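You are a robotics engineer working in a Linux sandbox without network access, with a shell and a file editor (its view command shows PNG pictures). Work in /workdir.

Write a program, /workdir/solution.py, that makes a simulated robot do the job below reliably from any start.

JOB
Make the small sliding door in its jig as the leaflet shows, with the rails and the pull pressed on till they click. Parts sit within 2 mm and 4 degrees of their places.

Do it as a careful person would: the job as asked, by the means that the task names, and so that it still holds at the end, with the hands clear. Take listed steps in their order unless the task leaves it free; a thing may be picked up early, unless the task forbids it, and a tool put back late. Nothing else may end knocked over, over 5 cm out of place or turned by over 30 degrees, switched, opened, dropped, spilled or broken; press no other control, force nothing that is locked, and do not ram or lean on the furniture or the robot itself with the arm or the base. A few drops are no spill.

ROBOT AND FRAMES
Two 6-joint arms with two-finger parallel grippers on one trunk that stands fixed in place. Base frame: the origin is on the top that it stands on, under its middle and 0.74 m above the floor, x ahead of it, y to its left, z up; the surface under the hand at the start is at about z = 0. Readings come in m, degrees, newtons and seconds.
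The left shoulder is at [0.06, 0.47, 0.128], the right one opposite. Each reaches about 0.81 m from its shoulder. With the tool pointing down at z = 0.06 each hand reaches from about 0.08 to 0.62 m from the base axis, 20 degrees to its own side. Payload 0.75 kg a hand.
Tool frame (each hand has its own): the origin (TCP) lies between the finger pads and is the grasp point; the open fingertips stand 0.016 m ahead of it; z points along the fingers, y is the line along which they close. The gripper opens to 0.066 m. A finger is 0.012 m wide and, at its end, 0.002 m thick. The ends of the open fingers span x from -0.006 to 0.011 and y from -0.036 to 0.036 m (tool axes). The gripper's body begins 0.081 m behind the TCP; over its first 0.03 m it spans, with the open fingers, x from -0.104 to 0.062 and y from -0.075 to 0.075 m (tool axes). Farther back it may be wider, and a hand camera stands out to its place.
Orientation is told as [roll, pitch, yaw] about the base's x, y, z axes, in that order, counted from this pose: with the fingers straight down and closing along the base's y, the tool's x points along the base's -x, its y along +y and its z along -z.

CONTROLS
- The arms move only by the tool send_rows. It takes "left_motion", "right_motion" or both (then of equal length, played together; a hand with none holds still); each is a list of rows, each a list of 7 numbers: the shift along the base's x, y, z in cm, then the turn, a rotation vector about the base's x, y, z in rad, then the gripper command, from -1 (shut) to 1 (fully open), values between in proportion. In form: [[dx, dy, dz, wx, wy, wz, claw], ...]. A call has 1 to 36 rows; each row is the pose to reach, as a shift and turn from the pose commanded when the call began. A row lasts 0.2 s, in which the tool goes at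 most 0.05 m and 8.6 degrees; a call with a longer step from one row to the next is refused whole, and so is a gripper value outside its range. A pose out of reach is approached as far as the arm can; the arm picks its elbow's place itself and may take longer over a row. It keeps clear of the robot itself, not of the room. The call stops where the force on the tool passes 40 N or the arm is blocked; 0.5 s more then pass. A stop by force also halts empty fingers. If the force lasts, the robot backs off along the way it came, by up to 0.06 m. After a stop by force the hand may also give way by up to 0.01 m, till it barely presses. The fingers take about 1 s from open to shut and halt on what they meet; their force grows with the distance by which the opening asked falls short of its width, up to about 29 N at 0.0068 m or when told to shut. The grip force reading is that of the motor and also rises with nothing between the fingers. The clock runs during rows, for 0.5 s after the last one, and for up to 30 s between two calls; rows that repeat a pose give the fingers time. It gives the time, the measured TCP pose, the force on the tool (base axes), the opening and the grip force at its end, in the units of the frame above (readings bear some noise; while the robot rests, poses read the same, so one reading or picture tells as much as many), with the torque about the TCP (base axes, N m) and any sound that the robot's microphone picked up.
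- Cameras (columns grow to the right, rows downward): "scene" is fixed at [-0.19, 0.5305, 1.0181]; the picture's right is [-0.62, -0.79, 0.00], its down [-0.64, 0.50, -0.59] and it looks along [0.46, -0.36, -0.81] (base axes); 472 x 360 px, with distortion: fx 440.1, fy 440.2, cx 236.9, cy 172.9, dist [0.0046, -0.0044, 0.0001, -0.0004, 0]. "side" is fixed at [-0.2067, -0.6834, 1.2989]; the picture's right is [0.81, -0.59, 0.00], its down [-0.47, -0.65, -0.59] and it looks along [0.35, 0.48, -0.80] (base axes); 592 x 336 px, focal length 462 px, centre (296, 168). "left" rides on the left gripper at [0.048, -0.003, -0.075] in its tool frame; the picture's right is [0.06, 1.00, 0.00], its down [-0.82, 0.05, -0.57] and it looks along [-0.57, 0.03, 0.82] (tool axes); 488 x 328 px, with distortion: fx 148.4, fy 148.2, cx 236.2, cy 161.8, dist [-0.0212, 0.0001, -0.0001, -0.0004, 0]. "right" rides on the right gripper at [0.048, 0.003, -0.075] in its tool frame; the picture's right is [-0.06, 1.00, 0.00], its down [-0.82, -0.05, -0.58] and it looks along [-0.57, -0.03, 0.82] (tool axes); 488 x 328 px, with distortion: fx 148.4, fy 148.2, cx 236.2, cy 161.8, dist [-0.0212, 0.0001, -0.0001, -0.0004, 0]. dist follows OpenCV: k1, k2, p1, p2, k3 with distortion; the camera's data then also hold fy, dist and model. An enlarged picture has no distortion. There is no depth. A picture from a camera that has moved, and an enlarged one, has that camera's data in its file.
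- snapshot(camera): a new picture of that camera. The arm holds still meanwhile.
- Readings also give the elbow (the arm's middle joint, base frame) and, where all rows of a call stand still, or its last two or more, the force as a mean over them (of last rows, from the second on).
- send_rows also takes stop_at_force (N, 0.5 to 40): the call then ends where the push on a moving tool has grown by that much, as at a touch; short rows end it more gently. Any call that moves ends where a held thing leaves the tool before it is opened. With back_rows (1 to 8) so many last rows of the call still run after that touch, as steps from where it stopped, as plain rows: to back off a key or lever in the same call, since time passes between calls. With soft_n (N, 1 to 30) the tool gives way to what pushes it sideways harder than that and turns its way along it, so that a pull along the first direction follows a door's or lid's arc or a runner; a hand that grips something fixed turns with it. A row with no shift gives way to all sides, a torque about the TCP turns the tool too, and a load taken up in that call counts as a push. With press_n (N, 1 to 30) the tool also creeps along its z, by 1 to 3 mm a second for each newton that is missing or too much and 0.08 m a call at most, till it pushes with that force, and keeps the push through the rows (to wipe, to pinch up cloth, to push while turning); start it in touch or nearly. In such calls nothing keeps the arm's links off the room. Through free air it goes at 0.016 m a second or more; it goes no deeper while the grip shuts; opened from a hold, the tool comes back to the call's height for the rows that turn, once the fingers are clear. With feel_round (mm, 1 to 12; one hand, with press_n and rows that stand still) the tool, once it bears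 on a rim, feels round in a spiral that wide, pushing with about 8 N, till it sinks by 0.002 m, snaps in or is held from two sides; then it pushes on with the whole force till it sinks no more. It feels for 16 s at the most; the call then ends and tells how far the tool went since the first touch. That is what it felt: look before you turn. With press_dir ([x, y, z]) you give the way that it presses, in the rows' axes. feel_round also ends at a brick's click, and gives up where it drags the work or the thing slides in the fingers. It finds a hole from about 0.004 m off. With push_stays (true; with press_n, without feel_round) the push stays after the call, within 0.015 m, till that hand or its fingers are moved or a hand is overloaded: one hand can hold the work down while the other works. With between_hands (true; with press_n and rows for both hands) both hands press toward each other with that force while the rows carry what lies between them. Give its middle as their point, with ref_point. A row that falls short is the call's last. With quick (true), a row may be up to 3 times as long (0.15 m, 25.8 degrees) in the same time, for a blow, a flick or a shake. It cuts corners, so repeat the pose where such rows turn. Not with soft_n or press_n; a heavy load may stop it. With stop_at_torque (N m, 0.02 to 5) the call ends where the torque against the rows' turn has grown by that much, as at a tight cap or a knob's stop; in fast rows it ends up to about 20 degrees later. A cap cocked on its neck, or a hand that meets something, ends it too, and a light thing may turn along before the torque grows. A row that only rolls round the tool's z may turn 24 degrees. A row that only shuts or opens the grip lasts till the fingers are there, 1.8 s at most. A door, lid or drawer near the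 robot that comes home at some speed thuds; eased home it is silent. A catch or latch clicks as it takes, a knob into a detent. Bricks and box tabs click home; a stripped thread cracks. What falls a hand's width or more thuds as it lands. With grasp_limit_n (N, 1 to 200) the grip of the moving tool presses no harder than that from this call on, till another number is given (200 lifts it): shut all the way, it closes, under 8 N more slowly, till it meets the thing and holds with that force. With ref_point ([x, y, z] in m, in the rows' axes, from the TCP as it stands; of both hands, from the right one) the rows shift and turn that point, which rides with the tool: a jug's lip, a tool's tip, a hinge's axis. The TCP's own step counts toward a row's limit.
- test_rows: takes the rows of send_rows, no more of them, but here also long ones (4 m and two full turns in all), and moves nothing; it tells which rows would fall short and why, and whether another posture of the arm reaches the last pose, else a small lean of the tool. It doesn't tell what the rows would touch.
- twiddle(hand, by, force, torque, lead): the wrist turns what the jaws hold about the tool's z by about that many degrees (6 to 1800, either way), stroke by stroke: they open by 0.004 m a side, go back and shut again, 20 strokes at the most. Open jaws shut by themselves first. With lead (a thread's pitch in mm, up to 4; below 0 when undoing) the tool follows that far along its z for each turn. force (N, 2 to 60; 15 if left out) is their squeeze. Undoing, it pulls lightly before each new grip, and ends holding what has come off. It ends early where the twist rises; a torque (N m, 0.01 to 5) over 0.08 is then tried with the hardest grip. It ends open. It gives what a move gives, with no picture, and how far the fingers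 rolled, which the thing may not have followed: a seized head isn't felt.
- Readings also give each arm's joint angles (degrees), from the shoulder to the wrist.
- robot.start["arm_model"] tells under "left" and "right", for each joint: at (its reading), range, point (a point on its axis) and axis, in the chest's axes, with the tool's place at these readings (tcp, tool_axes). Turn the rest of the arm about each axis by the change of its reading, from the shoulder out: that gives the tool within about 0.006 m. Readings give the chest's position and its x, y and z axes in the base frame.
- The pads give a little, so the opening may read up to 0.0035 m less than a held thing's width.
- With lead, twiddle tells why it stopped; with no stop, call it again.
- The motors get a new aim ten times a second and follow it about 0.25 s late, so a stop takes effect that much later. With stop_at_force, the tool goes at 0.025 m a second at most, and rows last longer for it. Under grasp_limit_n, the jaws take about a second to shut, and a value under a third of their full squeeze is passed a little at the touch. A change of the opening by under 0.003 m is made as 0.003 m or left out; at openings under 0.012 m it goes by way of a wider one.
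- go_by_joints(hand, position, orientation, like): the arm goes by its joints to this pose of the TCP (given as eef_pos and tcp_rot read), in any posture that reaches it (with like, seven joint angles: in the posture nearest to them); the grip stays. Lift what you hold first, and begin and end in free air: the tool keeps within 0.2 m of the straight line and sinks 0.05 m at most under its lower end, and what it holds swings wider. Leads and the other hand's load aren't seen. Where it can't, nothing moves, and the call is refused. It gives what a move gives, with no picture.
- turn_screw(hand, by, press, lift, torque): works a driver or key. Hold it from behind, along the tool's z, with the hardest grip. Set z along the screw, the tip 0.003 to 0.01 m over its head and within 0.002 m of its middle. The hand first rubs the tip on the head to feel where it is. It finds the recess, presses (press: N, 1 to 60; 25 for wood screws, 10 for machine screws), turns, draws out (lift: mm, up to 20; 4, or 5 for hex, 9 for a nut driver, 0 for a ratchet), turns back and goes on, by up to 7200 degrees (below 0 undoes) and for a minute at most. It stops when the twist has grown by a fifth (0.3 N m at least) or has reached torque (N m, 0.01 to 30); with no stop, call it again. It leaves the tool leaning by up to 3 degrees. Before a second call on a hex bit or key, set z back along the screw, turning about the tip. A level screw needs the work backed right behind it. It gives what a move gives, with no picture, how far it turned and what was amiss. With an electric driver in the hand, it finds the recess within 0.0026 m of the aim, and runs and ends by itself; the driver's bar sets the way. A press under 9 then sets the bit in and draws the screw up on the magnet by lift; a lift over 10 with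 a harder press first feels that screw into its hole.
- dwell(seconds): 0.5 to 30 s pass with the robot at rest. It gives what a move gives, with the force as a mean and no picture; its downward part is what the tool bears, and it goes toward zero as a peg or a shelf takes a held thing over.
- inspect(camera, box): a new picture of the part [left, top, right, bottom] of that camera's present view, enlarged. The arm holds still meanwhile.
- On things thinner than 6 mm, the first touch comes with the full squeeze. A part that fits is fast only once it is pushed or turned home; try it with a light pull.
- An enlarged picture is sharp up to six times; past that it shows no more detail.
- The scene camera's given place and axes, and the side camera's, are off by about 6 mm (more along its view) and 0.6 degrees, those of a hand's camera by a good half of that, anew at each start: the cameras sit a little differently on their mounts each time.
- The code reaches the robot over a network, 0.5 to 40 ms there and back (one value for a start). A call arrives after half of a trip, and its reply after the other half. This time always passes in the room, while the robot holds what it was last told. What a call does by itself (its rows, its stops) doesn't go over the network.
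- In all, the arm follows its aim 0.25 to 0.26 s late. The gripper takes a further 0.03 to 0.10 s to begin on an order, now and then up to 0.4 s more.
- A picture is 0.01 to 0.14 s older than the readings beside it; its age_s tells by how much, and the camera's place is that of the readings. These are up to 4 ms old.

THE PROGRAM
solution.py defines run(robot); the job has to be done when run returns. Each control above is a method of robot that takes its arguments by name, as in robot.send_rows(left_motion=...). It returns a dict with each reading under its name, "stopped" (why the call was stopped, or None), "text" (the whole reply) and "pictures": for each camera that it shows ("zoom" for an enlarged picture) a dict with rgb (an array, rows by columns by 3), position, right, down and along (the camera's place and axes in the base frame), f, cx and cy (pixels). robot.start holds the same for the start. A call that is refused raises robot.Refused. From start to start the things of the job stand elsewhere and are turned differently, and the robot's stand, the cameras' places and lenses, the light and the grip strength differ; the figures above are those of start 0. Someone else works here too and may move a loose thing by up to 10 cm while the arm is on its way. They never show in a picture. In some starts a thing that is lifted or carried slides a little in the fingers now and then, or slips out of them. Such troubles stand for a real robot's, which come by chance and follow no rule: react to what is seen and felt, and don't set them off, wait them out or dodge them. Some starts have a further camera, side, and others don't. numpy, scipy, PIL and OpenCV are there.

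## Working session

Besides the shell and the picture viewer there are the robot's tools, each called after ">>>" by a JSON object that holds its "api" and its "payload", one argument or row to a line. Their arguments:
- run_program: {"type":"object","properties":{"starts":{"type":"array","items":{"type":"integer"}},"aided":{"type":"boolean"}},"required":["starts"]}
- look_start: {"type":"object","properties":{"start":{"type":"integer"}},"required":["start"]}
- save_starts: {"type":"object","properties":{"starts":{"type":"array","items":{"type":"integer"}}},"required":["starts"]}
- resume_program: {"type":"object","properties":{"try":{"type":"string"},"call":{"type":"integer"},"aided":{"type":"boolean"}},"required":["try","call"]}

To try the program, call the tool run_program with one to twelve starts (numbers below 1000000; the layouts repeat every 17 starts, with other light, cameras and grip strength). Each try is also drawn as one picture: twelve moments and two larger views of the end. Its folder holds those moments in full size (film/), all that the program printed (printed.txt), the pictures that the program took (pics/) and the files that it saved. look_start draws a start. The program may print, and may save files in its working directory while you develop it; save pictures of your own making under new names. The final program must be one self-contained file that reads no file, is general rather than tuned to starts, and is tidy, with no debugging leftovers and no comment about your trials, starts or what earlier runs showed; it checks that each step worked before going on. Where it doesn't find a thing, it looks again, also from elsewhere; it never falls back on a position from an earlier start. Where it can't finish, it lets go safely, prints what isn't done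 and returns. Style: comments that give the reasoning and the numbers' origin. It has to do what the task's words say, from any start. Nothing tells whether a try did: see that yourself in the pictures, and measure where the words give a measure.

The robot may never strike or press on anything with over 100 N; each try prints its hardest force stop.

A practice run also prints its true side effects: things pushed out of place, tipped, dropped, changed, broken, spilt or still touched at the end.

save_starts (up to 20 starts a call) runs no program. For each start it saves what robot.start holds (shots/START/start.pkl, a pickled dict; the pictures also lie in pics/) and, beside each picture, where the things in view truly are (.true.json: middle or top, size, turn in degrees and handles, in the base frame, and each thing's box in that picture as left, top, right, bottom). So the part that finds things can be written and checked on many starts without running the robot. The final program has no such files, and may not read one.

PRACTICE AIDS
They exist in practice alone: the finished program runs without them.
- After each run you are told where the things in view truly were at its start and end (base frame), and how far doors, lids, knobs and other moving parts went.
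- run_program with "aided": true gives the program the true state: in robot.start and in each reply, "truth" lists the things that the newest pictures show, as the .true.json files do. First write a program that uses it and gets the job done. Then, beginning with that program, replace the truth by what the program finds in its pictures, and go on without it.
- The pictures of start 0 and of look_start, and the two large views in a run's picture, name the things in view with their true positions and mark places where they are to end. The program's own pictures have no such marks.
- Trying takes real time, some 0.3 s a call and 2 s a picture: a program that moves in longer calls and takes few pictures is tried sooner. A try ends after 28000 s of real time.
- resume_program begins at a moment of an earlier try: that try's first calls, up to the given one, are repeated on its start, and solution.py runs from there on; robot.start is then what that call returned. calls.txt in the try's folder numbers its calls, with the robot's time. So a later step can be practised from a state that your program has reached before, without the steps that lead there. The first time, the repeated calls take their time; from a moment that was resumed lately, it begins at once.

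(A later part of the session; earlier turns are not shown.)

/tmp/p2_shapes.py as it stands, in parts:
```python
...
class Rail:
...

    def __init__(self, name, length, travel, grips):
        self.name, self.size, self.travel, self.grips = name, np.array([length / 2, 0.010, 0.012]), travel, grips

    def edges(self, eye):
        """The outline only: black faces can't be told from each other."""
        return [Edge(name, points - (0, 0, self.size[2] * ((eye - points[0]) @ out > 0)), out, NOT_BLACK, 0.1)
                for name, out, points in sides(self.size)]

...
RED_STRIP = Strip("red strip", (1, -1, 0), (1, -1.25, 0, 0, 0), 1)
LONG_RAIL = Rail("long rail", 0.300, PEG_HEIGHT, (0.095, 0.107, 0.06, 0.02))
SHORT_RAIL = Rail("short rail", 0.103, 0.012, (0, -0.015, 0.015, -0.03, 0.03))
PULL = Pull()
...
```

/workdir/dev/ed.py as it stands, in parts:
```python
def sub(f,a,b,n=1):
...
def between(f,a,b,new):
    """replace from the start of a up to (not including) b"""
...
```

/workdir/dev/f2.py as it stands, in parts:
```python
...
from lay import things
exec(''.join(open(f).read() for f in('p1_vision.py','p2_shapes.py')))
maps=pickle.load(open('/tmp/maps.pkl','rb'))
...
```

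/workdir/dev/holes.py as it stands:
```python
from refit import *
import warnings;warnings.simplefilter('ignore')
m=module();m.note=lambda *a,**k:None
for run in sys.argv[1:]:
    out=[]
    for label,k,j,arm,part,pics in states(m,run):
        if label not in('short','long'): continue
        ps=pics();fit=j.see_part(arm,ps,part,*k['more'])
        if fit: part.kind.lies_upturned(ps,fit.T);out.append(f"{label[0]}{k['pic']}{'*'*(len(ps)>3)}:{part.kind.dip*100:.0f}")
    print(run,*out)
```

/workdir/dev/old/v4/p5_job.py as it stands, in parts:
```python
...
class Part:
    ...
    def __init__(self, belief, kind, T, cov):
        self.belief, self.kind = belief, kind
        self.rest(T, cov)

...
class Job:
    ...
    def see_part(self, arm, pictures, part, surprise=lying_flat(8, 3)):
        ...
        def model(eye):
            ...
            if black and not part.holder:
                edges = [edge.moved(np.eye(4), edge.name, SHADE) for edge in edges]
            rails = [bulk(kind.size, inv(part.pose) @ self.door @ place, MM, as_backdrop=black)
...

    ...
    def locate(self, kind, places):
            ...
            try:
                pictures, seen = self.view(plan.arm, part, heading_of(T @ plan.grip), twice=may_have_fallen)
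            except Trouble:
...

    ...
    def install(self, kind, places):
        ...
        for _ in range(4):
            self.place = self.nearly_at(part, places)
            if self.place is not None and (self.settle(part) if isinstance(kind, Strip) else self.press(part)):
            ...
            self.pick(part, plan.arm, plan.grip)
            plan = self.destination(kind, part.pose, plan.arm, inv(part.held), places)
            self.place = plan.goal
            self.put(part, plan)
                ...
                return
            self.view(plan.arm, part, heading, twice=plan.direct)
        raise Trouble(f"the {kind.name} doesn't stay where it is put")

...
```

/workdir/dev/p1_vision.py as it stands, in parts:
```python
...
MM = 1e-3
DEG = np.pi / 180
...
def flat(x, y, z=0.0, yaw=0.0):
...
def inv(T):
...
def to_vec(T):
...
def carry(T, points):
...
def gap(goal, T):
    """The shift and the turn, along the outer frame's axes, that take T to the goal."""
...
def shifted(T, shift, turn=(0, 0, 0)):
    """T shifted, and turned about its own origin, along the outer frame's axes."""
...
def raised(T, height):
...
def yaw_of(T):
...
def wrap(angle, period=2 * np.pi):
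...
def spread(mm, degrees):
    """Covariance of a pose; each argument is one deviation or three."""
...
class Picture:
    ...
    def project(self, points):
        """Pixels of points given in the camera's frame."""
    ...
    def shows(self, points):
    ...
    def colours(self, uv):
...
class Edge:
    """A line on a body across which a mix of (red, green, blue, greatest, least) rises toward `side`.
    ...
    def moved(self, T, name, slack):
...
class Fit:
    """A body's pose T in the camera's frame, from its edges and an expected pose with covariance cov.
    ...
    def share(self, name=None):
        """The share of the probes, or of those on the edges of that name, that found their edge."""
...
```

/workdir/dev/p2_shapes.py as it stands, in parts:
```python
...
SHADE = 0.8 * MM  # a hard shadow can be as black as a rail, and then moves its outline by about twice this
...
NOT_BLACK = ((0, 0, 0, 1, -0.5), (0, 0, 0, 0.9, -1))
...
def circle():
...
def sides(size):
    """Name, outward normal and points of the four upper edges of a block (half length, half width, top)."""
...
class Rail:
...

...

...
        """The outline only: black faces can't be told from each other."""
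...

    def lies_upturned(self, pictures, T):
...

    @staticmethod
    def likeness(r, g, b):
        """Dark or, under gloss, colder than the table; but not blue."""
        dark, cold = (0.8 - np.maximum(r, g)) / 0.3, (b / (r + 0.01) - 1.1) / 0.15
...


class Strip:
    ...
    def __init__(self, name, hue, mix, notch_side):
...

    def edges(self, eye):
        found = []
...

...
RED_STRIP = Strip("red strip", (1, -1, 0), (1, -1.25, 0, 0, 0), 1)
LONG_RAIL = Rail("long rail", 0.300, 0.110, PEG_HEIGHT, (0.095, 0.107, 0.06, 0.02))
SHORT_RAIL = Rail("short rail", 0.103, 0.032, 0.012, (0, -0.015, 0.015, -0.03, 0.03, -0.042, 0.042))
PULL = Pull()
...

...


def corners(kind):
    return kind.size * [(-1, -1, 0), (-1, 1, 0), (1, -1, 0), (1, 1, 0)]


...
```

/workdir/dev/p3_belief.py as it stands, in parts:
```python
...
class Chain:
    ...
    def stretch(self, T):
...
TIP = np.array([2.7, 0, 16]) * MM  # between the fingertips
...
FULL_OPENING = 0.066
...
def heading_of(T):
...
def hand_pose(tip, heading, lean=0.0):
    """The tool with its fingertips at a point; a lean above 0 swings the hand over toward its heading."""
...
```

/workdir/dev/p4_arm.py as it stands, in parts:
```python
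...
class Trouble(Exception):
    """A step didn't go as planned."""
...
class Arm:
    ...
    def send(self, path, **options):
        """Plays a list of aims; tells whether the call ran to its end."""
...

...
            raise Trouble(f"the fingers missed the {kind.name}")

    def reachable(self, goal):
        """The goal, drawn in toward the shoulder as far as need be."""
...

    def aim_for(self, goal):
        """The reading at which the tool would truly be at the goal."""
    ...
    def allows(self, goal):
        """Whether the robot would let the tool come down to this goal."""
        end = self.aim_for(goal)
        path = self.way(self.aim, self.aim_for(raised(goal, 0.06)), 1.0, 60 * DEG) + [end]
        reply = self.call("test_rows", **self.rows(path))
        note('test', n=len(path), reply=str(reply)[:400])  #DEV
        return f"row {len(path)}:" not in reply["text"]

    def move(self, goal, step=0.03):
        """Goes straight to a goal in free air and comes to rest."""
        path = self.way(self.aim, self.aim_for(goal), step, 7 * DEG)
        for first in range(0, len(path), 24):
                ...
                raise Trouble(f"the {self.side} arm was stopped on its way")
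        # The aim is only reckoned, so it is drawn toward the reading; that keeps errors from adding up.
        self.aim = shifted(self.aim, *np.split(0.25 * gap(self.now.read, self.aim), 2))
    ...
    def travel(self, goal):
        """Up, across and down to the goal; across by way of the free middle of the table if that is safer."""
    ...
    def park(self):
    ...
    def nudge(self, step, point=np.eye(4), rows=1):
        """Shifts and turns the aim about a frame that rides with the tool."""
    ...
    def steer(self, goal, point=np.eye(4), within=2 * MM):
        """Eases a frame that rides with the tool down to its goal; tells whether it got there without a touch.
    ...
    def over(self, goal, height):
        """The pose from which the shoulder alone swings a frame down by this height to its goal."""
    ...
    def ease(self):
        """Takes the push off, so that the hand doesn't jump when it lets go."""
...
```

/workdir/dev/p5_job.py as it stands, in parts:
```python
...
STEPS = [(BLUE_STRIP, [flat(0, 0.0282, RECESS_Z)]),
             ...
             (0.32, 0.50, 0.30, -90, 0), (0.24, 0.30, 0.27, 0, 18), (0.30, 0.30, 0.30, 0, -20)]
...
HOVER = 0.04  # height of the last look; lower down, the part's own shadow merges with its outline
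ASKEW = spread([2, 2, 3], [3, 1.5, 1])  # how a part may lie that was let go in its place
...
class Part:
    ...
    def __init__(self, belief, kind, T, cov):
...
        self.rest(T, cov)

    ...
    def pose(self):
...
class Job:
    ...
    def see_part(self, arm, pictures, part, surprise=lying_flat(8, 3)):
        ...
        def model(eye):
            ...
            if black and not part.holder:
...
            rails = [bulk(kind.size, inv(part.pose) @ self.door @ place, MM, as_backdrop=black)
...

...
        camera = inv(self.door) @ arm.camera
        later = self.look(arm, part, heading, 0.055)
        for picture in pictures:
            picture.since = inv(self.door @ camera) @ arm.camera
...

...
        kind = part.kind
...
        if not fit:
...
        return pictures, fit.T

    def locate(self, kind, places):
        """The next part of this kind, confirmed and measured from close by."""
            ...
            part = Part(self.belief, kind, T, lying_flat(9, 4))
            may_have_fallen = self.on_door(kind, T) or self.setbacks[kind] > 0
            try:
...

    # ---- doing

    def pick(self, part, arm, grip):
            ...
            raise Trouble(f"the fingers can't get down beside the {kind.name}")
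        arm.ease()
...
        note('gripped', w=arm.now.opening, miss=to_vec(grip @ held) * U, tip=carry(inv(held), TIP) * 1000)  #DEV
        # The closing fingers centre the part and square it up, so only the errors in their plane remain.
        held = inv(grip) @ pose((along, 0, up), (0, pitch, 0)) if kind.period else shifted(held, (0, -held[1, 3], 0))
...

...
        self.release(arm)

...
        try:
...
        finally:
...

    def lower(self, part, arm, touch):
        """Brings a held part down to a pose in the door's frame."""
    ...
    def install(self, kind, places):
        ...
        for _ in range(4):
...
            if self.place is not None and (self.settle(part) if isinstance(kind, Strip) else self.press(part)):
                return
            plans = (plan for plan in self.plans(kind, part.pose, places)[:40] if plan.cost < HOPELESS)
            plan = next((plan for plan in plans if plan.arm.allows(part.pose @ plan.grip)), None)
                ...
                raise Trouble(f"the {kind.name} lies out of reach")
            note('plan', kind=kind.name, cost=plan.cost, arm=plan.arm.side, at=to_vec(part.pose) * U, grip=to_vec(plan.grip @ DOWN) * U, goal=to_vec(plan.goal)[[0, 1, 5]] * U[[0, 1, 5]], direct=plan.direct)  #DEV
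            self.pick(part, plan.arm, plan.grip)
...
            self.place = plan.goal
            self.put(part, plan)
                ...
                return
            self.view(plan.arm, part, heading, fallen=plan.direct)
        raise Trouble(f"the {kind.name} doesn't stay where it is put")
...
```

View /tmp/m0.png

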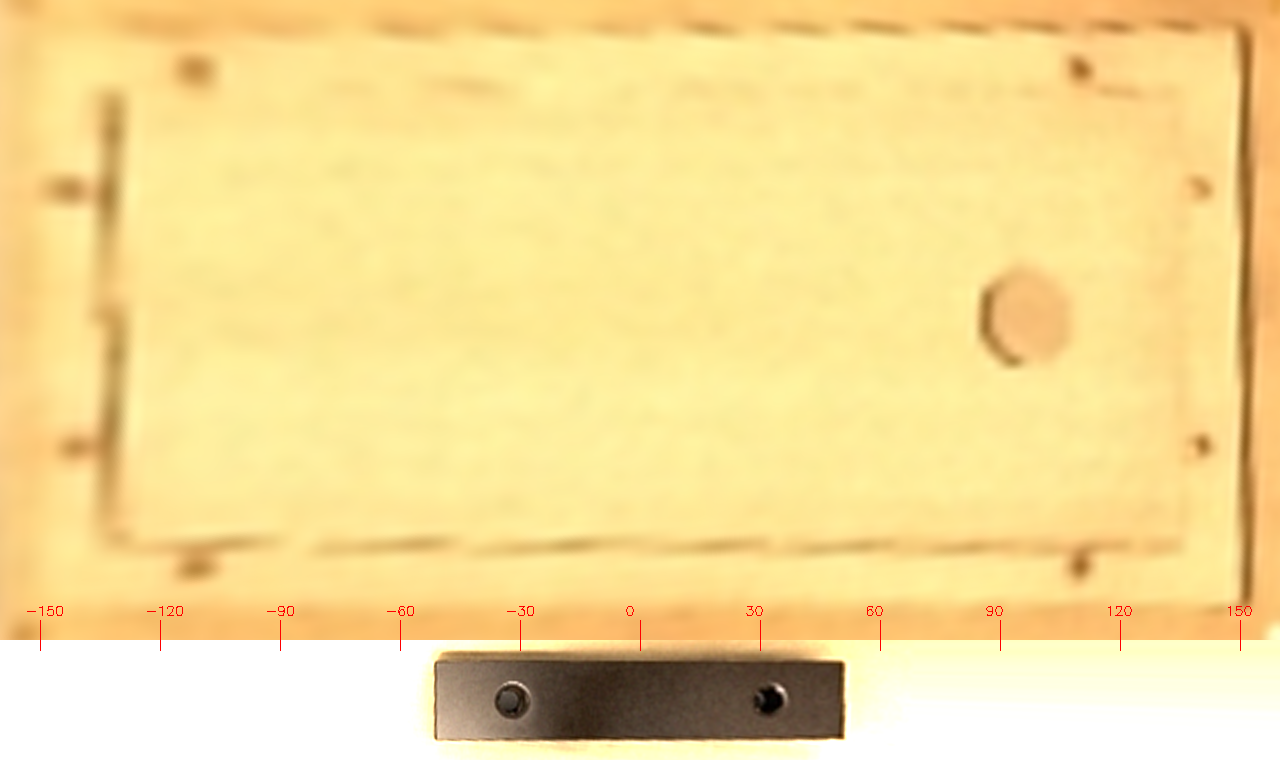

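```bash
cd /workdir/dev; python - <<'E'
from ed import *
f='p2_shapes.py'
between(f,'''    def __init__(self, name, length, travel, grips):''','''    @staticmethod
    def likeness(r, g, b):
        """Dark or''','''    def __init__(self, name, length, peg, travel, grips):
        self.name, self.size = name, np.array([length / 2, 0.010, 0.012])
        self.peg, self.travel, self.grips = peg, travel, grips

    def edges(self, eye, on_edge=False):
        """The outline only: black faces can't be told from each other."""
        size = self.size[[0, 2, 1]] * (1, 0.5, 2) if on_edge else self.size
        return [Edge(name, points - (0, 0, size[2] * ((eye - points[0]) @ out > 0)), out, NOT_BLACK, 0.1)
                for name, out, points in sides(size)]

    def lies_upturned(self, pictures, T):
        """Whether the rail, seen at T, shows a peg hole (6 mm wide): a spot that is a quarter darker than all round."""
        ratios = [1.0]
        for picture, x, miss in itertools.product(pictures, (-self.peg, self.peg), (-1.5 * MM, 0, 1.5 * MM)):
            rings = carry(T, np.multiply.outer((2.5 * MM, 7 * MM), circle()) + (x + miss, 0, self.size[2]))
            if picture.shows(rings).all():
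                hole, face = picture.colours(picture.project(rings)).mean(-1) + 10
                ratios.append(np.percentile(hole, 30) / np.percentile(face, 15))
        self.dip = min(ratios); note('holes', ratio=self.dip)  #DEV
        return min(ratios) < 0.75

''')
sub(f,'"long rail", 0.300, PEG','"long rail", 0.300, 0.110, PEG')
sub(f,'"short rail", 0.103, 0.012','"short rail", 0.103, 0.032, 0.012')
f='p5_job.py'
sub(f,"HOVER = 0.04 ","MEETING = (0.27, 0, 0.25)  # where the hands pass a rail: between the mast and the leaflet, well over the table\nHOVER = 0.04 ")
sub(f,"        self.belief, self.kind = belief, kind\n","        self.belief, self.kind, self.upturned = belief, kind, False\n")
between(f,"    def view(self","    def locate(self",'''    def look_twice(self, arm, part, heading):
        """Looks from either side, which also tells how high and how level the part lies."""
        pictures = self.look(arm, part, heading, -0.055)
        camera = inv(self.door) @ arm.camera
        later = self.look(arm, part, heading, 0.055)
        for picture in pictures:
            picture.since = inv(self.door @ camera) @ arm.camera
        return pictures + later

    def view(self, arm, part, heading, fallen=False):
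        """Measures a lying part; one that may have fallen can lie aslant, and a rail on any of its faces."""
        kind = part.kind
        pictures = self.look_twice(arm, part, heading) if fallen else self.look(arm, part, heading, 0)
        if fallen and isinstance(kind, Rail):
            fit = Fit(pictures, lambda eye: (shaded(kind.edges(eye, on_edge=True)), {}),
                      inv(arm.camera) @ part.pose, spread([10, 10, 5], [1, 2, 5]))
            note('onedge', share=fit.share())  #DEV
            if fit.share() > 0.8:
                self.topple(arm, arm.camera @ fit.T, heading)
                raise Trouble(f"the {kind.name} stood on its edge")
        fit = self.see_part(arm, pictures, part, spread(8, [*kind.tilt, 3]) if fallen else lying_flat(8, 3))
        if fallen: note('lies', kind=part.kind.name, at=to_vec(inv(self.door) @ part.pose) * U)  #DEV
        if not fit:
            raise Trouble(f"the {kind.name} isn't where it was expected")
        if fallen and isinstance(kind, Rail):
            part.upturned = kind.lies_upturned(pictures, fit.T)
        return pictures, fit.T

''')
sub(f,"edges = [edge.moved(np.eye(4), edge.name, SHADE) for edge in edges]","edges = shaded(edges)")
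sub('p2_shapes.py',"def corners(kind):",'''def shaded(edges):
    return [edge.moved(np.eye(4), edge.name, SHADE) for edge in edges]


def corners(kind):''')
between(f,"        arm.ease()\n        arm.grip(0)\n        note('gripped'","        # The closing fingers",'''        arm.ease()
        arm.close_on(kind)
        note('gripped', w=arm.now.opening, miss=to_vec(grip @ held) * U, tip=carry(inv(held), TIP) * 1000)  #DEV
''')
sub('p4_arm.py',"    def reachable(self",'''    def close_on(self, kind):
        self.grip(0)
        if not -5 * MM < self.now.opening - 2 * kind.size[1] < 2 * MM:  # the pads give by up to 3.5 mm
            raise Trouble(f"the fingers missed the {kind.name}")

    def reachable(self''')
sub(f,"    def lower(self",'''    def topple(self, arm, T, heading):
        """Tips a rail that stands on its edge at T over with a fingertip, 14 mm up so as to pass over it afterwards."""
        tool = hand_pose(carry(T, (0, 0, 0.014)), heading + wrap(yaw_of(T) - heading, np.pi))
        arm.travel(raised(tool, HOVER))
        arm.grip(0.03)
        arm.steer(tool)
        arm.steer(tool @ pose((0, self.variety.choice((-0.022, 0.022)), 0)))
        self.release(arm)

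    def turn_over(self, part):
        """Passes an upturned rail to the other hand, which takes it from the opposite side, 3 cm farther along."""
        giver, clear = part.holder, pose((0, 0, -0.06))
        taker = empty = next(arm for arm in self.arms if arm is not giver)
        giver.travel(hand_pose(MEETING, -90 * DEG * giver.chain.sign, -90 * DEG))
        x, heading = carry(inv(part.held), TIP)[0], heading_of(inv(part.held))
        grip = hand_pose((x - np.copysign(0.03, x), 0, -2 * MM), heading - wrap(heading, np.pi))
        goal = part.pose @ pose((0, 0, part.kind.size[2]), (np.pi, 0, 0)) @ grip
        try:
            taker.travel(goal @ clear)
            taker.steer(goal @ clear)
            taker.steer(goal)
            note('meet', miss=gap(goal, taker.tool) * U, j=taker.now.angles / DEG, g=giver.now.angles / DEG); taker.picture()  #DEV
            taker.close_on(part.kind)
            giver.load, taker.load, empty, part.upturned = None, part, giver, False
            part.rest(inv(grip), spread([8, 1, 8], [1, 4, 0.5]), taker)
            self.origin = self.door @ self.destination(part.kind, part.pose, taker, grip, []).goal
        finally:
            empty.grip(FULL_OPENING)
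            empty.nudge([*empty.tool[:3, :3] @ clear[:3, 3], 0, 0, 0], rows=6)
            empty.park()
        taker.travel(raised(self.origin, 2 * HOVER) @ grip)
        self.sight(taker, part)

    def lower(self''')
sub(f,'''            plan = self.destination(kind, part.pose, plan.arm, inv(part.held), places)
''','''            if part.upturned:
                self.turn_over(part)
            plan = self.destination(kind, part.pose, part.holder, inv(part.held), places)
''')
sub(f,"twice=may_have_fallen","may_have_fallen")
sub(f,"twice=plan.direct","fallen=plan.direct")
sub(f,"self.place = self.nearly_at(part, places)","self.place = None if part.upturned else self.nearly_at(part, places)")
E
cat ed.py; grep -n "def locate" -A2 p5_job.py; grep -n "The closing fingers" p5_job.py | cut -c1-80
cat > exp.py <<'E'

STEPS[:] = [(LONG_RAIL, STEPS[2][1][:1]), (SHORT_RAIL, STEPS[3][1])]
_put = Job.put; _n = [0]
def _spill(self, part, plan):
    if _n[0] > len(self.fitted): return _put(self, part, plan)
    _n[0] += 1; arm = plan.arm
    o = self.origin
    if _n[0] == 2:
        self.turn_over(part); arm = part.holder
        _put(self, part, self.destination(part.kind, part.pose, arm, inv(part.held), []))
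    else:
        if _n[0] == 3: o = self.door @ self.destination(part.kind, part.pose, arm, inv(part.held), []).goal
        tools = [raised(o, 0.052 - o[2, 3]) @ pose(turn=(s * 72 * DEG, 0, 0)) @ inv(part.held) for s in (1, -1)]
        tool = min(tools, key=lambda t: self.strain(arm, t, 0.5) + abs(arm.chain.stretch(t) - 0.4))
        arm.travel(raised(o, .1) @ inv(part.held)); arm.move(raised(tool, 0.06)); arm.steer(tool, within=5 * MM)
        arm.load = None; arm.grip(0.04); arm.nudge([*(-0.05 * arm.tool[:3, 2]), 0, 0, 0], rows=2); arm.move(raised(arm.tool, 0.1))
    raise Trouble("spilled")
Job.put = _spill
E
bash build.sh exp.py; export OMP_NUM_THREADS=1; (python holes.py 021_71 021_70 021_77 > /tmp/a0 2>&1 & python holes.py  020_61 020_69 021_83 >/tmp/a1 2>&1; wait); cat /tmp/a0 /tmp/a1 | cut -c1-420
```

```text
def sub(f,a,b,n=1):
    s=open(f).read(); assert a in s,(f,a); open(f,'w').write(s.replace(a,b) if n==0 else s.replace(a,b,n))
def between(f,a,b,new):
    """replace from the start of a up to (not including) b"""
    s=open(f).read(); i=s.index(a); j=s.index(b,i+1) if b else len(s); open(f,'w').write(s[:i]+new+s[j:])
245:    def locate(self, kind, places):
246-        """The next part of this kind, confirmed and measured from close by."""
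247-        found = self.table.parts(kind, [(other, self.door @ place) for other, place in self.fitted], self.obstacles)
356:        # The closing fingers centre the part and square it up, so only the 
1733 ../solution.py
021_71 l75:100 l78:100 l81:89 l90:100 l93:100 l96:100 l114*:100 l117:100 l120:100 s129:98 s132:100 s135:100 s144:100 s147:100 s150:100 s168*:11 s171:26 s174:33 s204*:6 s207:22 s210:23 s244*:32 s247:44 s250:42 s280*:100 s283:100 s286:100 s304*:100 s307:100 s310:100 s328*:100 s331:97 s334:97 s364*:100 s367:98 s370:100
021_70 l75:100 l78:100 l81:100 l91:100 l94:100 l97:97 s107:100 s110:100 s113:100 s122:100 s125:100 s128:100 s137:100 s140:100 s143:100
021_77 l248:99 l251:100 l284*:97 l287:94 l290:84 l299:82 l302:100 l305:100 s314:100 s317:100 s320:100 s329:100 s332:100 s335:100 s344:98 s347:100 s350:100
020_61 l61:98 l64:92 l67:100 l76:99 l79:95 l82:100 l103*:98 l106:94 l109:96 s118:99 s121:100 s124:100 s133:100 s136:100 s139:100 s148:100 s151:100 s154:100
020_69 l76:100 l79:100 l82:100 l91:100 l94:100 l97:100 s107:100 s110:100 s113:99 s122:93 s125:93 s128:98 s137:100 s140:100 s143:100
021_83 l68:97 l71:100 l104*:98 l107:100 l110:100 l119:100 l122:100 l125:100 s134:99 s137:99 s140:99 s149:100 s152:100 s155:100 s164:100 s167:100 s170:100
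```

>>> {"api": "run_program", "payload": {
  "starts": [70,78,73,80],
  "aided": true
}}

```text
start 70: the program ran to its end; ended at 804 s after 815 calls; force stops 0; side effects: none; picture: runs/022_start70/film.png
truly, at the start (base frame, m): red blossom strip middle [0.259, 0.303, 0.018], turned -101.0 degrees; blue wave strip middle [0.255, -0.351, 0.018], turned -101.0 degrees; long black rail middle [0.453, 0.151, 0.006], turned 88.0 degrees; short black rail middle [0.443, -0.205, 0.006], turned -88.0 degrees; long black rail middle [0.348, 0.321, 0.006], turned -87.0 degrees; short black rail middle [0.092, -0.316, 0.006], turned -124.0 degrees; brass pull middle [0.509, -0.358, 0.007], turned 72.0 degrees; sliding door core middle [0.281, -0.03, 0.015], turned -90.0 degrees; door leaflet middle [0.609, 0.09, 0.133], turned -91.0 degrees
truly, at the end (base frame, m): red blossom strip middle [0.259, 0.303, 0.018], turned -101.0 degrees; blue wave strip middle [0.255, -0.351, 0.018], turned -101.0 degrees; long black rail middle [0.342, -0.03, 0.024], turned -90.0 degrees; short black rail middle [0.28, -0.17, 0.024], turned -90.0 degrees; long black rail middle [0.349, 0.32, 0.006], turned -87.0 degrees; short black rail middle [0.28, 0.11, 0.024], turned -90.0 degrees; brass pull middle [0.509, -0.358, 0.007], turned 72.0 degrees
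Setback: spilled.
Setback: spilled.
Setback: spilled.
Setback: the robot refused send_rows: row 1 steps farther than a row can; nothing moved.
The door is assembled.

start 78: the program ran to its end; ended at 716 s after 757 calls; force stops 0; side effects: none; picture: runs/022_start78/film.png
truly, at the start (base frame, m): red blossom strip middle [0.292, 0.421, 0.018], turned -103.0 degrees; blue wave strip middle [0.109, -0.194, 0.018], turned -116.0 degrees; long black rail middle [0.11, 0.161, 0.006], turned -84.0 degrees; short black rail middle [0.33, -0.172, 0.006], turned 94.0 degrees; long black rail middle [0.432, 0.356, 0.006], turned -75.0 degrees; short black rail middle [0.432, 0.001, 0.006], turned 142.0 degrees; brass pull middle [0.346, -0.291, 0.007], turned -121.0 degrees; strip rest middle [0.292, 0.421, 0.008], turned -104.0 degrees; sliding door core middle [0.281, 0.07, 0.015], turned -90.0 degrees; strip rest middle [0.109, -0.194, 0.008], turned -115.0 degrees
truly, at the end (base frame, m): red blossom strip middle [0.28, 0.417, 0.018], turned -103.0 degrees; blue wave strip middle [0.109, -0.194, 0.018], turned -116.0 degrees; long black rail middle [0.107, 0.161, 0.006], turned -86.0 degrees; short black rail middle [0.28, -0.07, 0.024], turned 90.0 degrees; long black rail middle [0.342, 0.07, 0.024], turned -90.0 degrees; short black rail middle [0.28, 0.21, 0.024], turned -90.0 degrees; brass pull middle [0.346, -0.291, 0.007], turned -121.0 degrees; strip rest middle [0.292, 0.421, 0.008], turned -104.0 degrees; strip rest middle [0.109, -0.194, 0.008], turned -115.0 degrees
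Setback: spilled.
Setback: the robot refused send_rows: row 1 steps farther than a row can; nothing moved.
Setback: spilled.
The door is assembled.

start 73: the program ran to its end; ended at 718 s after 734 calls; force stops 0; side effects: none; picture: runs/022_start73/film.png
truly, at the start (base frame, m): red blossom strip middle [0.084, 0.168, 0.018], turned -90.0 degrees; blue wave strip middle [0.215, -0.417, 0.018], turned -89.0 degrees; long black rail middle [0.181, 0.288, 0.006], turned -105.0 degrees; short black rail middle [0.341, -0.399, 0.006], turned 145.0 degrees; long black rail middle [0.389, 0.249, 0.006], turned -101.0 degrees; short black rail middle [0.087, -0.201, 0.006], turned -44.0 degrees; brass pull middle [0.437, -0.449, 0.007], turned 81.0 degrees; sliding door core middle [0.281, -0.08, 0.015], turned -90.0 degrees; door leaflet middle [0.553, -0.165, 0.133], turned -86.0 degrees
truly, at the end (base frame, m): red blossom strip middle [0.084, 0.168, 0.018], turned -90.0 degrees; blue wave strip middle [0.215, -0.417, 0.018], turned -89.0 degrees; long black rail middle [0.342, -0.08, 0.024], turned 90.0 degrees; short black rail middle [0.28, -0.22, 0.024], turned 90.0 degrees; long black rail middle [0.389, 0.249, 0.006], turned -101.0 degrees; short black rail middle [0.28, 0.06, 0.024], turned -90.0 degrees; brass pull middle [0.437, -0.449, 0.007], turned 81.0 degrees; door leaflet middle [0.553, -0.165, 0.133], turned -86.0 degrees
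Setback: spilled.
Setback: spilled.
Setback: spilled.
The door is assembled.

start 80: the program ran to its end; ended at 1631 s after 1425 calls; force stops 0; side effects: none; picture: runs/022_start80/film.png
truly, at the start (base frame, m): red blossom strip middle [0.225, 0.326, 0.018], turned -88.0 degrees; blue wave strip middle [0.266, -0.359, 0.018], turned -95.0 degrees; long black rail middle [0.303, 0.35, 0.006], turned -85.0 degrees; short black rail middle [0.104, -0.028, 0.006], turned -175.0 degrees; long black rail middle [0.093, 0.246, 0.006], turned -113.0 degrees; short black rail middle [0.419, -0.428, 0.006], turned -27.0 degrees; brass pull middle [0.058, -0.286, 0.007], turned 7.0 degrees
truly, at the end (base frame, m): red blossom strip middle [0.228, 0.325, 0.018], turned -88.0 degrees; blue wave strip middle [0.266, -0.359, 0.018], turned -95.0 degrees; long black rail middle [0.344, -0.031, 0.024], turned -90.0 degrees; short black rail middle [0.314, 0.054, 0.035], turned 180.0 degrees; long black rail middle [0.189, 0.298, 0.024], turned -23.0 degrees; short black rail middle [0.281, -0.171, 0.024], turned 90.0 degrees; brass pull middle [0.058, -0.286, 0.007], turned 7.0 degrees
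Setback: spilled.
Setback: spilled.
Setback: spilled.
Setback: the fingers missed the short rail.
Setback: the fingers missed the short rail.
Setback: the short rail won't go down into its place.
Setback: the fingers missed the short rail.
Setback: no short rail was found within reach.
Setback: the short rail isn't in the fingers as it should be.
Setback: the fingers missed the short rail.
Not done: short rail.
```

```bash
cd /workdir; for s in 70 78 73 80; do echo == $s; K='TROUBLE|onedge|holes|meet|DONE|TEXT|REFUSED' N=22 W=170 ./L 022_$s 'first touch'; done
```

```text
== 70
c95 p28 TROUBLE why=spilled T=long:461,152,6,88,0
c132 p46 onedge share=0.7143
c132 p46 holes ratio=0.9898
c266 p59 TEXT text=heard: snap
c285 p59 DONE kind=long rail T=long:343,-30,24,-90,0
c352 p71 meet miss=[0.2 -2.5 0.3 -0.0 -0.1 -0.2] j=[50.8 2.3 115.4 121.8 46.1 -128.1] g=[50.6 4.5 120.3 122.6 50.3 -134.1]
c394 p78 TROUBLE why=spilled T=short:282,-3,20,0,180
c431 p96 onedge share=0.7895
c431 p96 holes ratio=0.0898
c489 p105 meet miss=[0.9 -0.0 -0.2 -0.0 -0.1 -0.1] j=[49.9 0.5 114.9 117.3 45.9 -124.2] g=[51.7 4.1 119.3 124.4 48.8 -135.2]
c537 p115 test n=4 reply={'stopped': None, 'text': 'right hand would fall short: row 2, 3, 4 (row 2: the arm would meet the other arm; short by 0.013 m and 2.0 degrees; n
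c610 p127 TEXT text=heard: snap
c617 p127 DONE kind=short rail T=short:281,-171,24,-90,0
c623 p130 test n=3 reply={'stopped': None, 'text': "right hand would fall short: row 3 (row 3: the arm would meet the robot's body; short by 0.021 m and 0.0 degrees; no c
c624 p130 test n=3 reply={'stopped': None, 'text': "right hand would fall short: row 3 (row 3: the arm would meet the robot's body; short by 0.011 m and 0.0 degrees; no c
c686 p139 TEXT text=right hand out of reach, approached as far as the arm can: row 2 (row 2: the arm would meet the robot's body; short by 0.006 m and 0.0 degrees)
c687 p139 TROUBLE why=spilled T=short:288,3,20,-179,0
c690 p139 TEXT text=right hand out of reach, approached as far as the arm can: row 9 (row 9: the arm is stretched; short by 0.003 m and 2.0 degrees)
c691 p139 REFUSED why=row 1 steps farther than a row can; nothing moved
c691 p139 TROUBLE why=the robot refused send_rows: row 1 steps farther than a row can; nothing moved T=short:288,3,20,-179,0
c694 p139 TEXT text=right hand out of reach, approached as far as the arm can: row 2 (row 2: joint 5 at its end (1 is at the shoulder); short by 0.007 m and 4.0 degrees)
c696 p140 TEXT text=right hand out of reach, approached as far as the arm can: row 2 (row 2: joint 5 at its end (1 is at the shoulder); short by 0.005 m and 5.0 degrees)
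== 78
c92 p28 TROUBLE why=spilled T=long:438,363,6,-75,0
c129 p46 onedge share=0.7257
c129 p46 holes ratio=0.9922
c255 p59 TEXT text=heard: snap
c273 p59 DONE kind=long rail T=long:343,70,24,-90,0
c312 p71 TEXT text=right hand out of reach, approached as far as the arm can: row 19 (row 19: the arm can't take that pose from this posture; short by 0.011 m and 6.0 deg
c313 p71 REFUSED why=row 1 steps farther than a row can; nothing moved
c313 p71 TROUBLE why=the robot refused send_rows: row 1 steps farther than a row can; nothing moved T=short:297,-54,179,152,59
c370 p89 onedge share=0.8247
c407 p95 onedge share=0.6882
c407 p95 holes ratio=0.9733
c487 p110 test n=4 reply={'stopped': None, 'text': 'left hand would fall short: row 2, 3, 4 (row 2: the arm would meet the other arm; short by 0.005 m and 1.0 degrees; no
c557 p122 TEXT text=heard: snap
c565 p122 DONE kind=short rail T=short:280,211,24,-90,0
c632 p134 TEXT text=right hand out of reach, approached as far as the arm can: row 2 (row 2: the arm would meet the robot's body; short by 0.005 m and 0.0 degrees) | the 
c633 p134 TEXT text=the right forearm leant on something, up to 4 N
c633 p134 TROUBLE why=spilled T=short:240,7,20,178,0
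c636 p134 TEXT text=right hand out of reach, approached as far as the arm can: row 12 (row 12: joint 5 at its end (1 is at the shoulder); short by 0.004 m and 2.0 degrees
c638 p135 TEXT text=right hand out of reach, approached as far as the arm can: row 2 (row 2: joint 5 at its end (1 is at the shoulder); short by 0.005 m and 5.0 degrees)
c669 p152 onedge share=0.7822
c669 p152 holes ratio=1
c745 p164 TEXT text=heard: snap
== 73
c94 p28 TEXT text=left hand out of reach, approached as far as the arm can: row 4 (row 4: joint 5 at its end (1 is at the shoulder); short by 0.017 m and 0.0 degrees)
c94 p28 TROUBLE why=spilled T=long:183,286,6,-101,0
c130 p46 onedge share=0.7277
c130 p46 holes ratio=0.97
c210 p58 TEXT text=heard: snap
c224 p58 DONE kind=long rail T=long:343,-79,24,90,0
c293 p70 meet miss=[-0.3 -0.8 -0.2 0.2 0.0 -0.3] j=[51.7 9.5 122.5 134.8 53.8 -144.9] g=[50.8 4.4 120.8 124.2 49.4 -136.6]
c343 p77 TROUBLE why=spilled T=short:279,-35,20,-1,180
c380 p95 onedge share=0.8384
c418 p101 onedge share=0.7071
c418 p101 holes ratio=1
c493 p113 TEXT text=heard: snap
c499 p113 DONE kind=short rail T=short:281,-221,24,90,0
c508 p119 onedge share=0.7308
c508 p119 holes ratio=0.05199
c562 p128 meet miss=[0.4 1.2 0.2 0.0 0.2 -0.2] j=[50.8 8.2 121.2 127.2 51.8 -141.3] g=[50.4 4.9 119.3 127.6 49.0 -135.7]
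c602 p132 TROUBLE why=spilled T=short:272,-41,20,-28,0
c637 p150 onedge share=0.6585
c637 p150 holes ratio=1
c720 p162 TEXT text=heard: snap
c733 p162 DONE kind=short rail T=short:280,60,24,-90,0
== 80
c95 p28 TEXT text=left hand out of reach, approached as far as the arm can: row 1 (row 1: joint 5 at its end (1 is at the shoulder); short by 0.013 m and 0.0 degrees)
c95 p28 TROUBLE why=spilled T=long:322,356,6,-94,0
c132 p46 onedge share=0.559
c132 p46 holes ratio=0.9815
c267 p59 TEXT text=heard: snap
c284 p59 DONE kind=long rail T=long:343,-29,24,-90,0
c324 p71 TEXT text=right hand out of reach, approached as far as the arm can: row 14 (row 14: joint 6 at its end (1 is at the shoulder); short by 0.012 m and 7.0 degrees)
c349 p71 meet miss=[-0.6 -0.1 -0.3 -0.1 -0.1 0.1] j=[49.6 45.1 77.9 110.5 85.0 -128.1] g=[60.0 -10.8 132.1 -171.5 17.1 174.6]
c354 p72 TEXT text=right hand out of reach, approached as far as the arm can: row 2 (row 2: the arm can't take that pose from this posture; short by 0.005 m and 2.0 degre
c393 p78 TROUBLE why=spilled T=short:283,6,20,-179,180
c430 p96 onedge share=0.7677
c430 p96 holes ratio=0.08199
c486 p105 meet miss=[-0.7 -0.4 0.0 0.1 -0.1 0.0] j=[52.2 2.3 113.9 114.3 45.1 -128.2] g=[50.7 4.7 119.2 126.0 51.3 -135.4]
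c539 p115 test n=4 reply={'stopped': None, 'text': 'right hand would fall short: row 2, 3, 4 (row 2: the arm would meet the other arm; short by 0.004 m and 1.0 degrees; n
c614 p127 TEXT text=heard: snap
c623 p127 DONE kind=short rail T=short:281,-170,24,90,0
c694 p139 TEXT text=left hand out of reach, approached as far as the arm can: row 2 (row 2: the arm would meet the robot's body; short by 0.016 m and 0.0 degrees)
c695 p139 TROUBLE why=spilled T=short:239,0,138,174,72
c732 p157 onedge share=0.5652
c732 p157 holes ratio=0.9197
c760 p163 TROUBLE why=the fingers missed the short rail T=short:316,67,36,137,91
c796 p178 TEXT text=right hand out of reach, approached as far as the arm can: row 2 (row 2: the arm would meet the robot's body; short by 0.01 m and 0.0 degrees)
```

```bash
cd /workdir/dev; python - <<'E'
from ed import *
f='p2_shapes.py'
sub(f,"def edges(self, eye, on_edge=False):","def edges(self, eye):")
sub(f,"        size = self.size[[0, 2, 1]] * (1, 0.5, 2) if on_edge else self.size\n","")
sub(f,"(0, 0, size[2] * ((eye","(0, 0, self.size[2] * ((eye")
sub(f,"for name, out, points in sides(size)]","for name, out, points in sides(self.size)]")
between(f,"def shaded(","def corners(","")
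f='p5_job.py'
sub(f,"edges = shaded(edges)","edges = [edge.moved(np.eye(4), edge.name, SHADE) for edge in edges]")
between(f,"        if fallen and isinstance(kind, Rail):\n            fit = Fit","        fit = self.see_part(arm, pictures, part, spread(8","")
sub(f,"and a rail on any of its faces","and a rail upside down")
between(f,"    def topple(self","    def lower(self",'''    def topple(self, arm):
        """Tips over a rail that stands on its edge between the fingers, with a fingertip that then passes over it."""
        tool = raised(arm.tool, 0.012)
        arm.grip(0.03)
        arm.move(raised(tool, 0.02), step=0.01)
        arm.steer(tool)
        arm.steer(tool @ pose((0, self.variety.choice((-0.022, 0.022)), 0)))

    def turn_over(self, part):
        """Passes an upturned rail to the other hand, which takes it from the opposite side, 3 cm farther along.

        A hand tilts only while it faces the other one; tilting and turning at once could flip its wrist over.
        """
        def facing(arm, distance, lean=0.0):
            return hand_pose(MEETING + (0, distance * arm.chain.sign, 0), -90 * DEG * arm.chain.sign, lean)

        giver, clear = part.holder, pose((0, 0, -0.06))
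        taker = next(arm for arm in self.arms if arm is not giver)
        x, heading = carry(inv(part.held), TIP)[0], heading_of(inv(part.held))
        grip = hand_pose((x - np.copysign(0.03, x), 0, -2 * MM), heading - wrap(heading, np.pi))
        for arm in giver, taker:
            arm.travel(facing(arm, 0.2))
        try:
            giver.move(facing(giver, 0, -90 * DEG))
            goal = part.pose @ pose((0, 0, part.kind.size[2]), (np.pi, 0, 0)) @ grip
            taker.move(goal @ clear)
            taker.steer(goal @ clear)
            taker.steer(goal)
            note('meet', miss=gap(goal, taker.tool) * U, j=taker.now.angles / DEG, g=giver.now.angles / DEG); taker.picture()  #DEV
            taker.grip(0)
            if not taker.holds(2 * part.kind.size[1]):
                raise Trouble(f"the other hand missed the {part.kind.name}")
            giver.load, taker.load, part.upturned = None, part, False
            part.rest(inv(grip), spread([8, 1, 8], [1, 4, 0.5]), taker)
            self.origin = self.door @ self.destination(part.kind, part.pose, taker, grip, []).goal
        finally:
            for arm in sorted(self.arms, key=lambda arm: arm is part.holder):
                if not arm.load:
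                    arm.grip(FULL_OPENING)
                    arm.move(arm.tool @ clear, step=0.01)
                arm.move(facing(arm, 0.2 if arm.load else 0.3))
        self.use(taker)
        taker.travel(raised(self.origin, 1.5 * HOVER) @ grip)
        self.sight(taker, part)

''')
sub(f,"MEETING = (0.27, 0, 0.25)  # where the hands pass a rail: between the mast and the leaflet, well over the table","MEETING = np.array([0.27, 0, 0.22])  # where the hands pass a rail: between mast and leaflet, well over the table")
sub(f,"        arm.close_on(kind)\n",'''        arm.grip(0)
        if isinstance(kind, Rail) and arm.holds(kind.size[2]):
            self.topple(arm)
            raise Trouble(f"the {kind.name} stood on its edge")
        if not arm.holds(2 * kind.size[1]):
            raise Trouble(f"the fingers missed the {kind.name}")
''')
between(f,"            plans = (plan for plan in self.plans","            note('plan'",'''            plan = self.choose(part, places)
''')
sub(f,'''    # ---- doing
''','''    def choose(self, part, places):
        """The cheapest plan that the robot's own check allows."""
        for plan in self.plans(part.kind, part.pose, places)[:40]:
            if plan.cost < HOPELESS:
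                self.use(plan.arm)
                if plan.arm.allows(part.pose @ plan.grip):
                    return plan
        raise Trouble(f"the {part.kind.name} lies out of reach")

    # ---- doing
''')
f='p4_arm.py'
between(f,"    def close_on","    def reachable",'''    def holds(self, width):
        return -5 * MM < self.now.opening - width < 2 * MM  # the pads give by up to 3.5 mm

''')
between(f,"        path = self.way(self.aim, self.aim_for(goal), step, 7 * DEG)","        # The aim is only",'''        end = self.aim_for(goal)
        for _ in range(4):  # a call takes 36 rows at most
            path = self.way(self.aim, end, step, 7 * DEG)
            if not self.send(path[:24] + path[:24][-1:]):
                raise Trouble(f"the {self.side} arm was stopped on its way")
            if len(path) <= 24:
                break
''')
E
cat > exp.py <<'E'

STEPS[:] = [(LONG_RAIL, STEPS[2][1][:1]), (SHORT_RAIL, STEPS[3][1])]
_put = Job.put; _n = [0]
def _spill(self, part, plan):
    if _n[0] > len(self.fitted): return _put(self, part, plan)
    _n[0] += 1; arm = plan.arm
    if _n[0] != 2:
        self.turn_over(part); arm = part.holder
        _put(self, part, self.destination(part.kind, part.pose, arm, inv(part.held), []))
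    else:
        p = self.origin[:3, 3]; b = np.arctan2(*(p - arm.chain.shoulder)[1::-1])
        up = hand_pose((p[0], p[1], 0.16), b + np.pi / 2)
        tool = flat(p[0], p[1], 0.095, b) @ pose(turn=(0, -95 * DEG, 0)) @ hand_pose((0, 0, 0), np.pi / 2)
        arm.travel(up); aim = arm.aim; end = raised(tool, 0.015)
        way = [shifted(aim, *np.split(gap(end, aim) * s, 2)) for s in np.linspace(0, 1, 25)]
        arm.send(way); arm.load = None; arm.grip(0.066)
        arm.nudge([*(-0.045 * arm.tool[:3, 2]), 0, 0, 0], rows=1); arm.nudge([0, 0, .04, 0, 0, 0], rows=2); end = arm.aim
        arm.send([shifted(end, *np.split(gap(aim, end) * s, 2)) for s in np.linspace(0, 1, 25)])
    raise Trouble("spilled")
Job.put = _spill
E
bash build.sh exp.py
```

```text
1746 ../solution.py
```

>>> {"api": "run_program", "payload": {
  "starts": [68,76,73,80],
  "aided": true
}}

```text
start 68: the program ran to its end; ended at 1135 s after 968 calls; force stops 0; side effects: none; picture: runs/023_start68/film.png
truly, at the start (base frame, m): red blossom strip middle [0.252, 0.328, 0.018], turned -88.0 degrees; blue wave strip middle [0.198, -0.308, 0.018], turned -79.0 degrees; long black rail middle [0.123, 0.179, 0.006], turned 68.0 degrees; short black rail middle [0.384, -0.308, 0.006], turned -180.0 degrees; long black rail middle [0.433, 0.416, 0.006], turned 82.0 degrees; short black rail middle [0.377, -0.455, 0.006], turned 107.0 degrees; brass pull middle [0.491, -0.205, 0.007], turned -133.0 degrees; sliding door core middle [0.281, 0.02, 0.015], turned -90.0 degrees; door leaflet middle [0.581, 0.085, 0.133], turned -91.0 degrees; strip rest middle [0.198, -0.308, 0.008], turned -78.0 degrees
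truly, at the end (base frame, m): red blossom strip middle [0.252, 0.328, 0.018], turned -88.0 degrees; blue wave strip middle [0.198, -0.308, 0.018], turned -79.0 degrees; long black rail middle [0.342, 0.019, 0.024], turned 90.0 degrees; short black rail middle [0.409, -0.307, 0.01], turned -155.0 degrees; long black rail middle [0.433, 0.416, 0.006], turned 82.0 degrees; short black rail middle [0.28, -0.121, 0.024], turned 90.0 degrees; brass pull middle [0.491, -0.205, 0.007], turned -133.0 degrees; strip rest middle [0.252, 0.328, 0.008], turned -90.0 degrees; strip rest middle [0.198, -0.308, 0.008], turned -78.0 degrees
Setback: spilled.
Setback: spilled.
Setback: the short rail isn't where it was expected.
Setback: the short rail isn't where it was expected.
Setback: the short rail isn't where it was expected.
Setback: no short rail was found within reach.
Setback: the short rail isn't where it was expected.
Setback: the short rail isn't where it was expected.
Setback: the short rail isn't where it was expected.
Setback: the short rail isn't where it was expected.
Setback: the short rail isn't where it was expected.
Setback: the short rail isn't where it was expected.
Setback: the short rail isn't where it was expected.
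Not done: short rail.

start 76: the program ran to its end; ended at 832 s after 855 calls; force stops 0; side effects: none; picture: runs/023_start76/film.png
truly, at the start (base frame, m): red blossom strip middle [0.135, 0.221, 0.018], turned -86.0 degrees; blue wave strip middle [0.221, -0.365, 0.018], turned -92.0 degrees; long black rail middle [0.283, 0.365, 0.006], turned -92.0 degrees; short black rail middle [0.141, -0.22, 0.006], turned -3.0 degrees; long black rail middle [0.407, 0.308, 0.006], turned -93.0 degrees; short black rail middle [0.34, -0.367, 0.006], turned -124.0 degrees; brass pull middle [0.321, -0.462, 0.007], turned -39.0 degrees; sliding door core middle [0.281, -0.03, 0.015], turned -90.0 degrees; door leaflet middle [0.58, 0.014, 0.133], turned -99.0 degrees
truly, at the end (base frame, m): red blossom strip middle [0.135, 0.221, 0.018], turned -86.0 degrees; blue wave strip middle [0.221, -0.365, 0.018], turned -92.0 degrees; long black rail middle [0.342, -0.031, 0.024], turned -90.0 degrees; short black rail middle [0.28, -0.171, 0.024], turned -90.0 degrees; long black rail middle [0.407, 0.308, 0.006], turned -93.0 degrees; short black rail middle [0.28, 0.109, 0.024], turned -90.0 degrees; brass pull middle [0.321, -0.462, 0.007], turned -39.0 degrees
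Setback: spilled.
Setback: spilled.
Setback: spilled.
The door is assembled.

start 73: the program ran to its end; ended at 1344 s after 1152 calls; force stops 0; side effects: none; picture: runs/023_start73/film.png
truly, at the start (base frame, m): red blossom strip middle [0.084, 0.168, 0.018], turned -90.0 degrees; blue wave strip middle [0.215, -0.417, 0.018], turned -89.0 degrees; long black rail middle [0.181, 0.288, 0.006], turned -105.0 degrees; short black rail middle [0.341, -0.399, 0.006], turned 145.0 degrees; long black rail middle [0.389, 0.249, 0.006], turned -101.0 degrees; short black rail middle [0.087, -0.201, 0.006], turned -44.0 degrees; brass pull middle [0.437, -0.449, 0.007], turned 81.0 degrees; sliding door core middle [0.281, -0.08, 0.015], turned -90.0 degrees; door leaflet middle [0.553, -0.165, 0.133], turned -86.0 degrees
truly, at the end (base frame, m): red blossom strip middle [0.084, 0.168, 0.018], turned -90.0 degrees; blue wave strip middle [0.215, -0.417, 0.018], turned -89.0 degrees; long black rail middle [0.342, -0.081, 0.024], turned 90.0 degrees; short black rail middle [0.28, -0.221, 0.024], turned 90.0 degrees; long black rail middle [0.389, 0.249, 0.006], turned -101.0 degrees; short black rail middle [0.082, -0.218, 0.01], turned -118.0 degrees; brass pull middle [0.437, -0.449, 0.007], turned 81.0 degrees; strip rest middle [0.215, -0.417, 0.008], turned -88.0 degrees; door leaflet middle [0.553, -0.165, 0.133], turned -86.0 degrees
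Setback: the long rail has moved.
Setback: spilled.
Setback: the long rail isn't where it was expected.
Setback: spilled.
Setback: the short rail stood on its edge.
Setback: the short rail isn't where it was expected.
Setback: the short rail has moved.
Setback: no short rail was found within reach.
Setback: the short rail isn't where it was expected.
Setback: the short rail isn't where it was expected.
Setback: the short rail stood on its edge.
Setback: the short rail isn't where it was expected.
Setback: the short rail isn't where it was expected.
Setback: the short rail isn't where it was expected.
Setback: the short rail isn't where it was expected.
Not done: short rail.

start 80: the program ran to its end; ended at 792 s after 651 calls; force stops 0; side effects: none; picture: runs/023_start80/film.png
truly, at the start (base frame, m): red blossom strip middle [0.225, 0.326, 0.018], turned -88.0 degrees; blue wave strip middle [0.266, -0.359, 0.018], turned -95.0 degrees; long black rail middle [0.303, 0.35, 0.006], turned -85.0 degrees; short black rail middle [0.104, -0.028, 0.006], turned -175.0 degrees; long black rail middle [0.093, 0.246, 0.006], turned -113.0 degrees; short black rail middle [0.419, -0.428, 0.006], turned -27.0 degrees; brass pull middle [0.058, -0.286, 0.007], turned 7.0 degrees
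truly, at the end (base frame, m): red blossom strip middle [0.225, 0.326, 0.018], turned -88.0 degrees; blue wave strip middle [0.266, -0.359, 0.018], turned -95.0 degrees; long black rail middle [0.284, -0.053, 0.022], turned 89.0 degrees; short black rail middle [0.104, -0.028, 0.006], turned -175.0 degrees; long black rail middle [0.344, -0.031, 0.024], turned 90.0 degrees; short black rail middle [0.388, -0.428, 0.006], turned 15.0 degrees; brass pull middle [0.058, -0.286, 0.007], turned 7.0 degrees
Setback: the long rail isn't in the fingers as it should be.
Setback: spilled.
Setback: the short rail has moved.
Setback: the short rail isn't where it was expected.
Setback: the short rail has moved.
Setback: the short rail has moved.
Setback: the short rail has moved.
Setback: the short rail has moved.
Setback: the short rail stood on its edge.
Not done: short rail, short rail.
```

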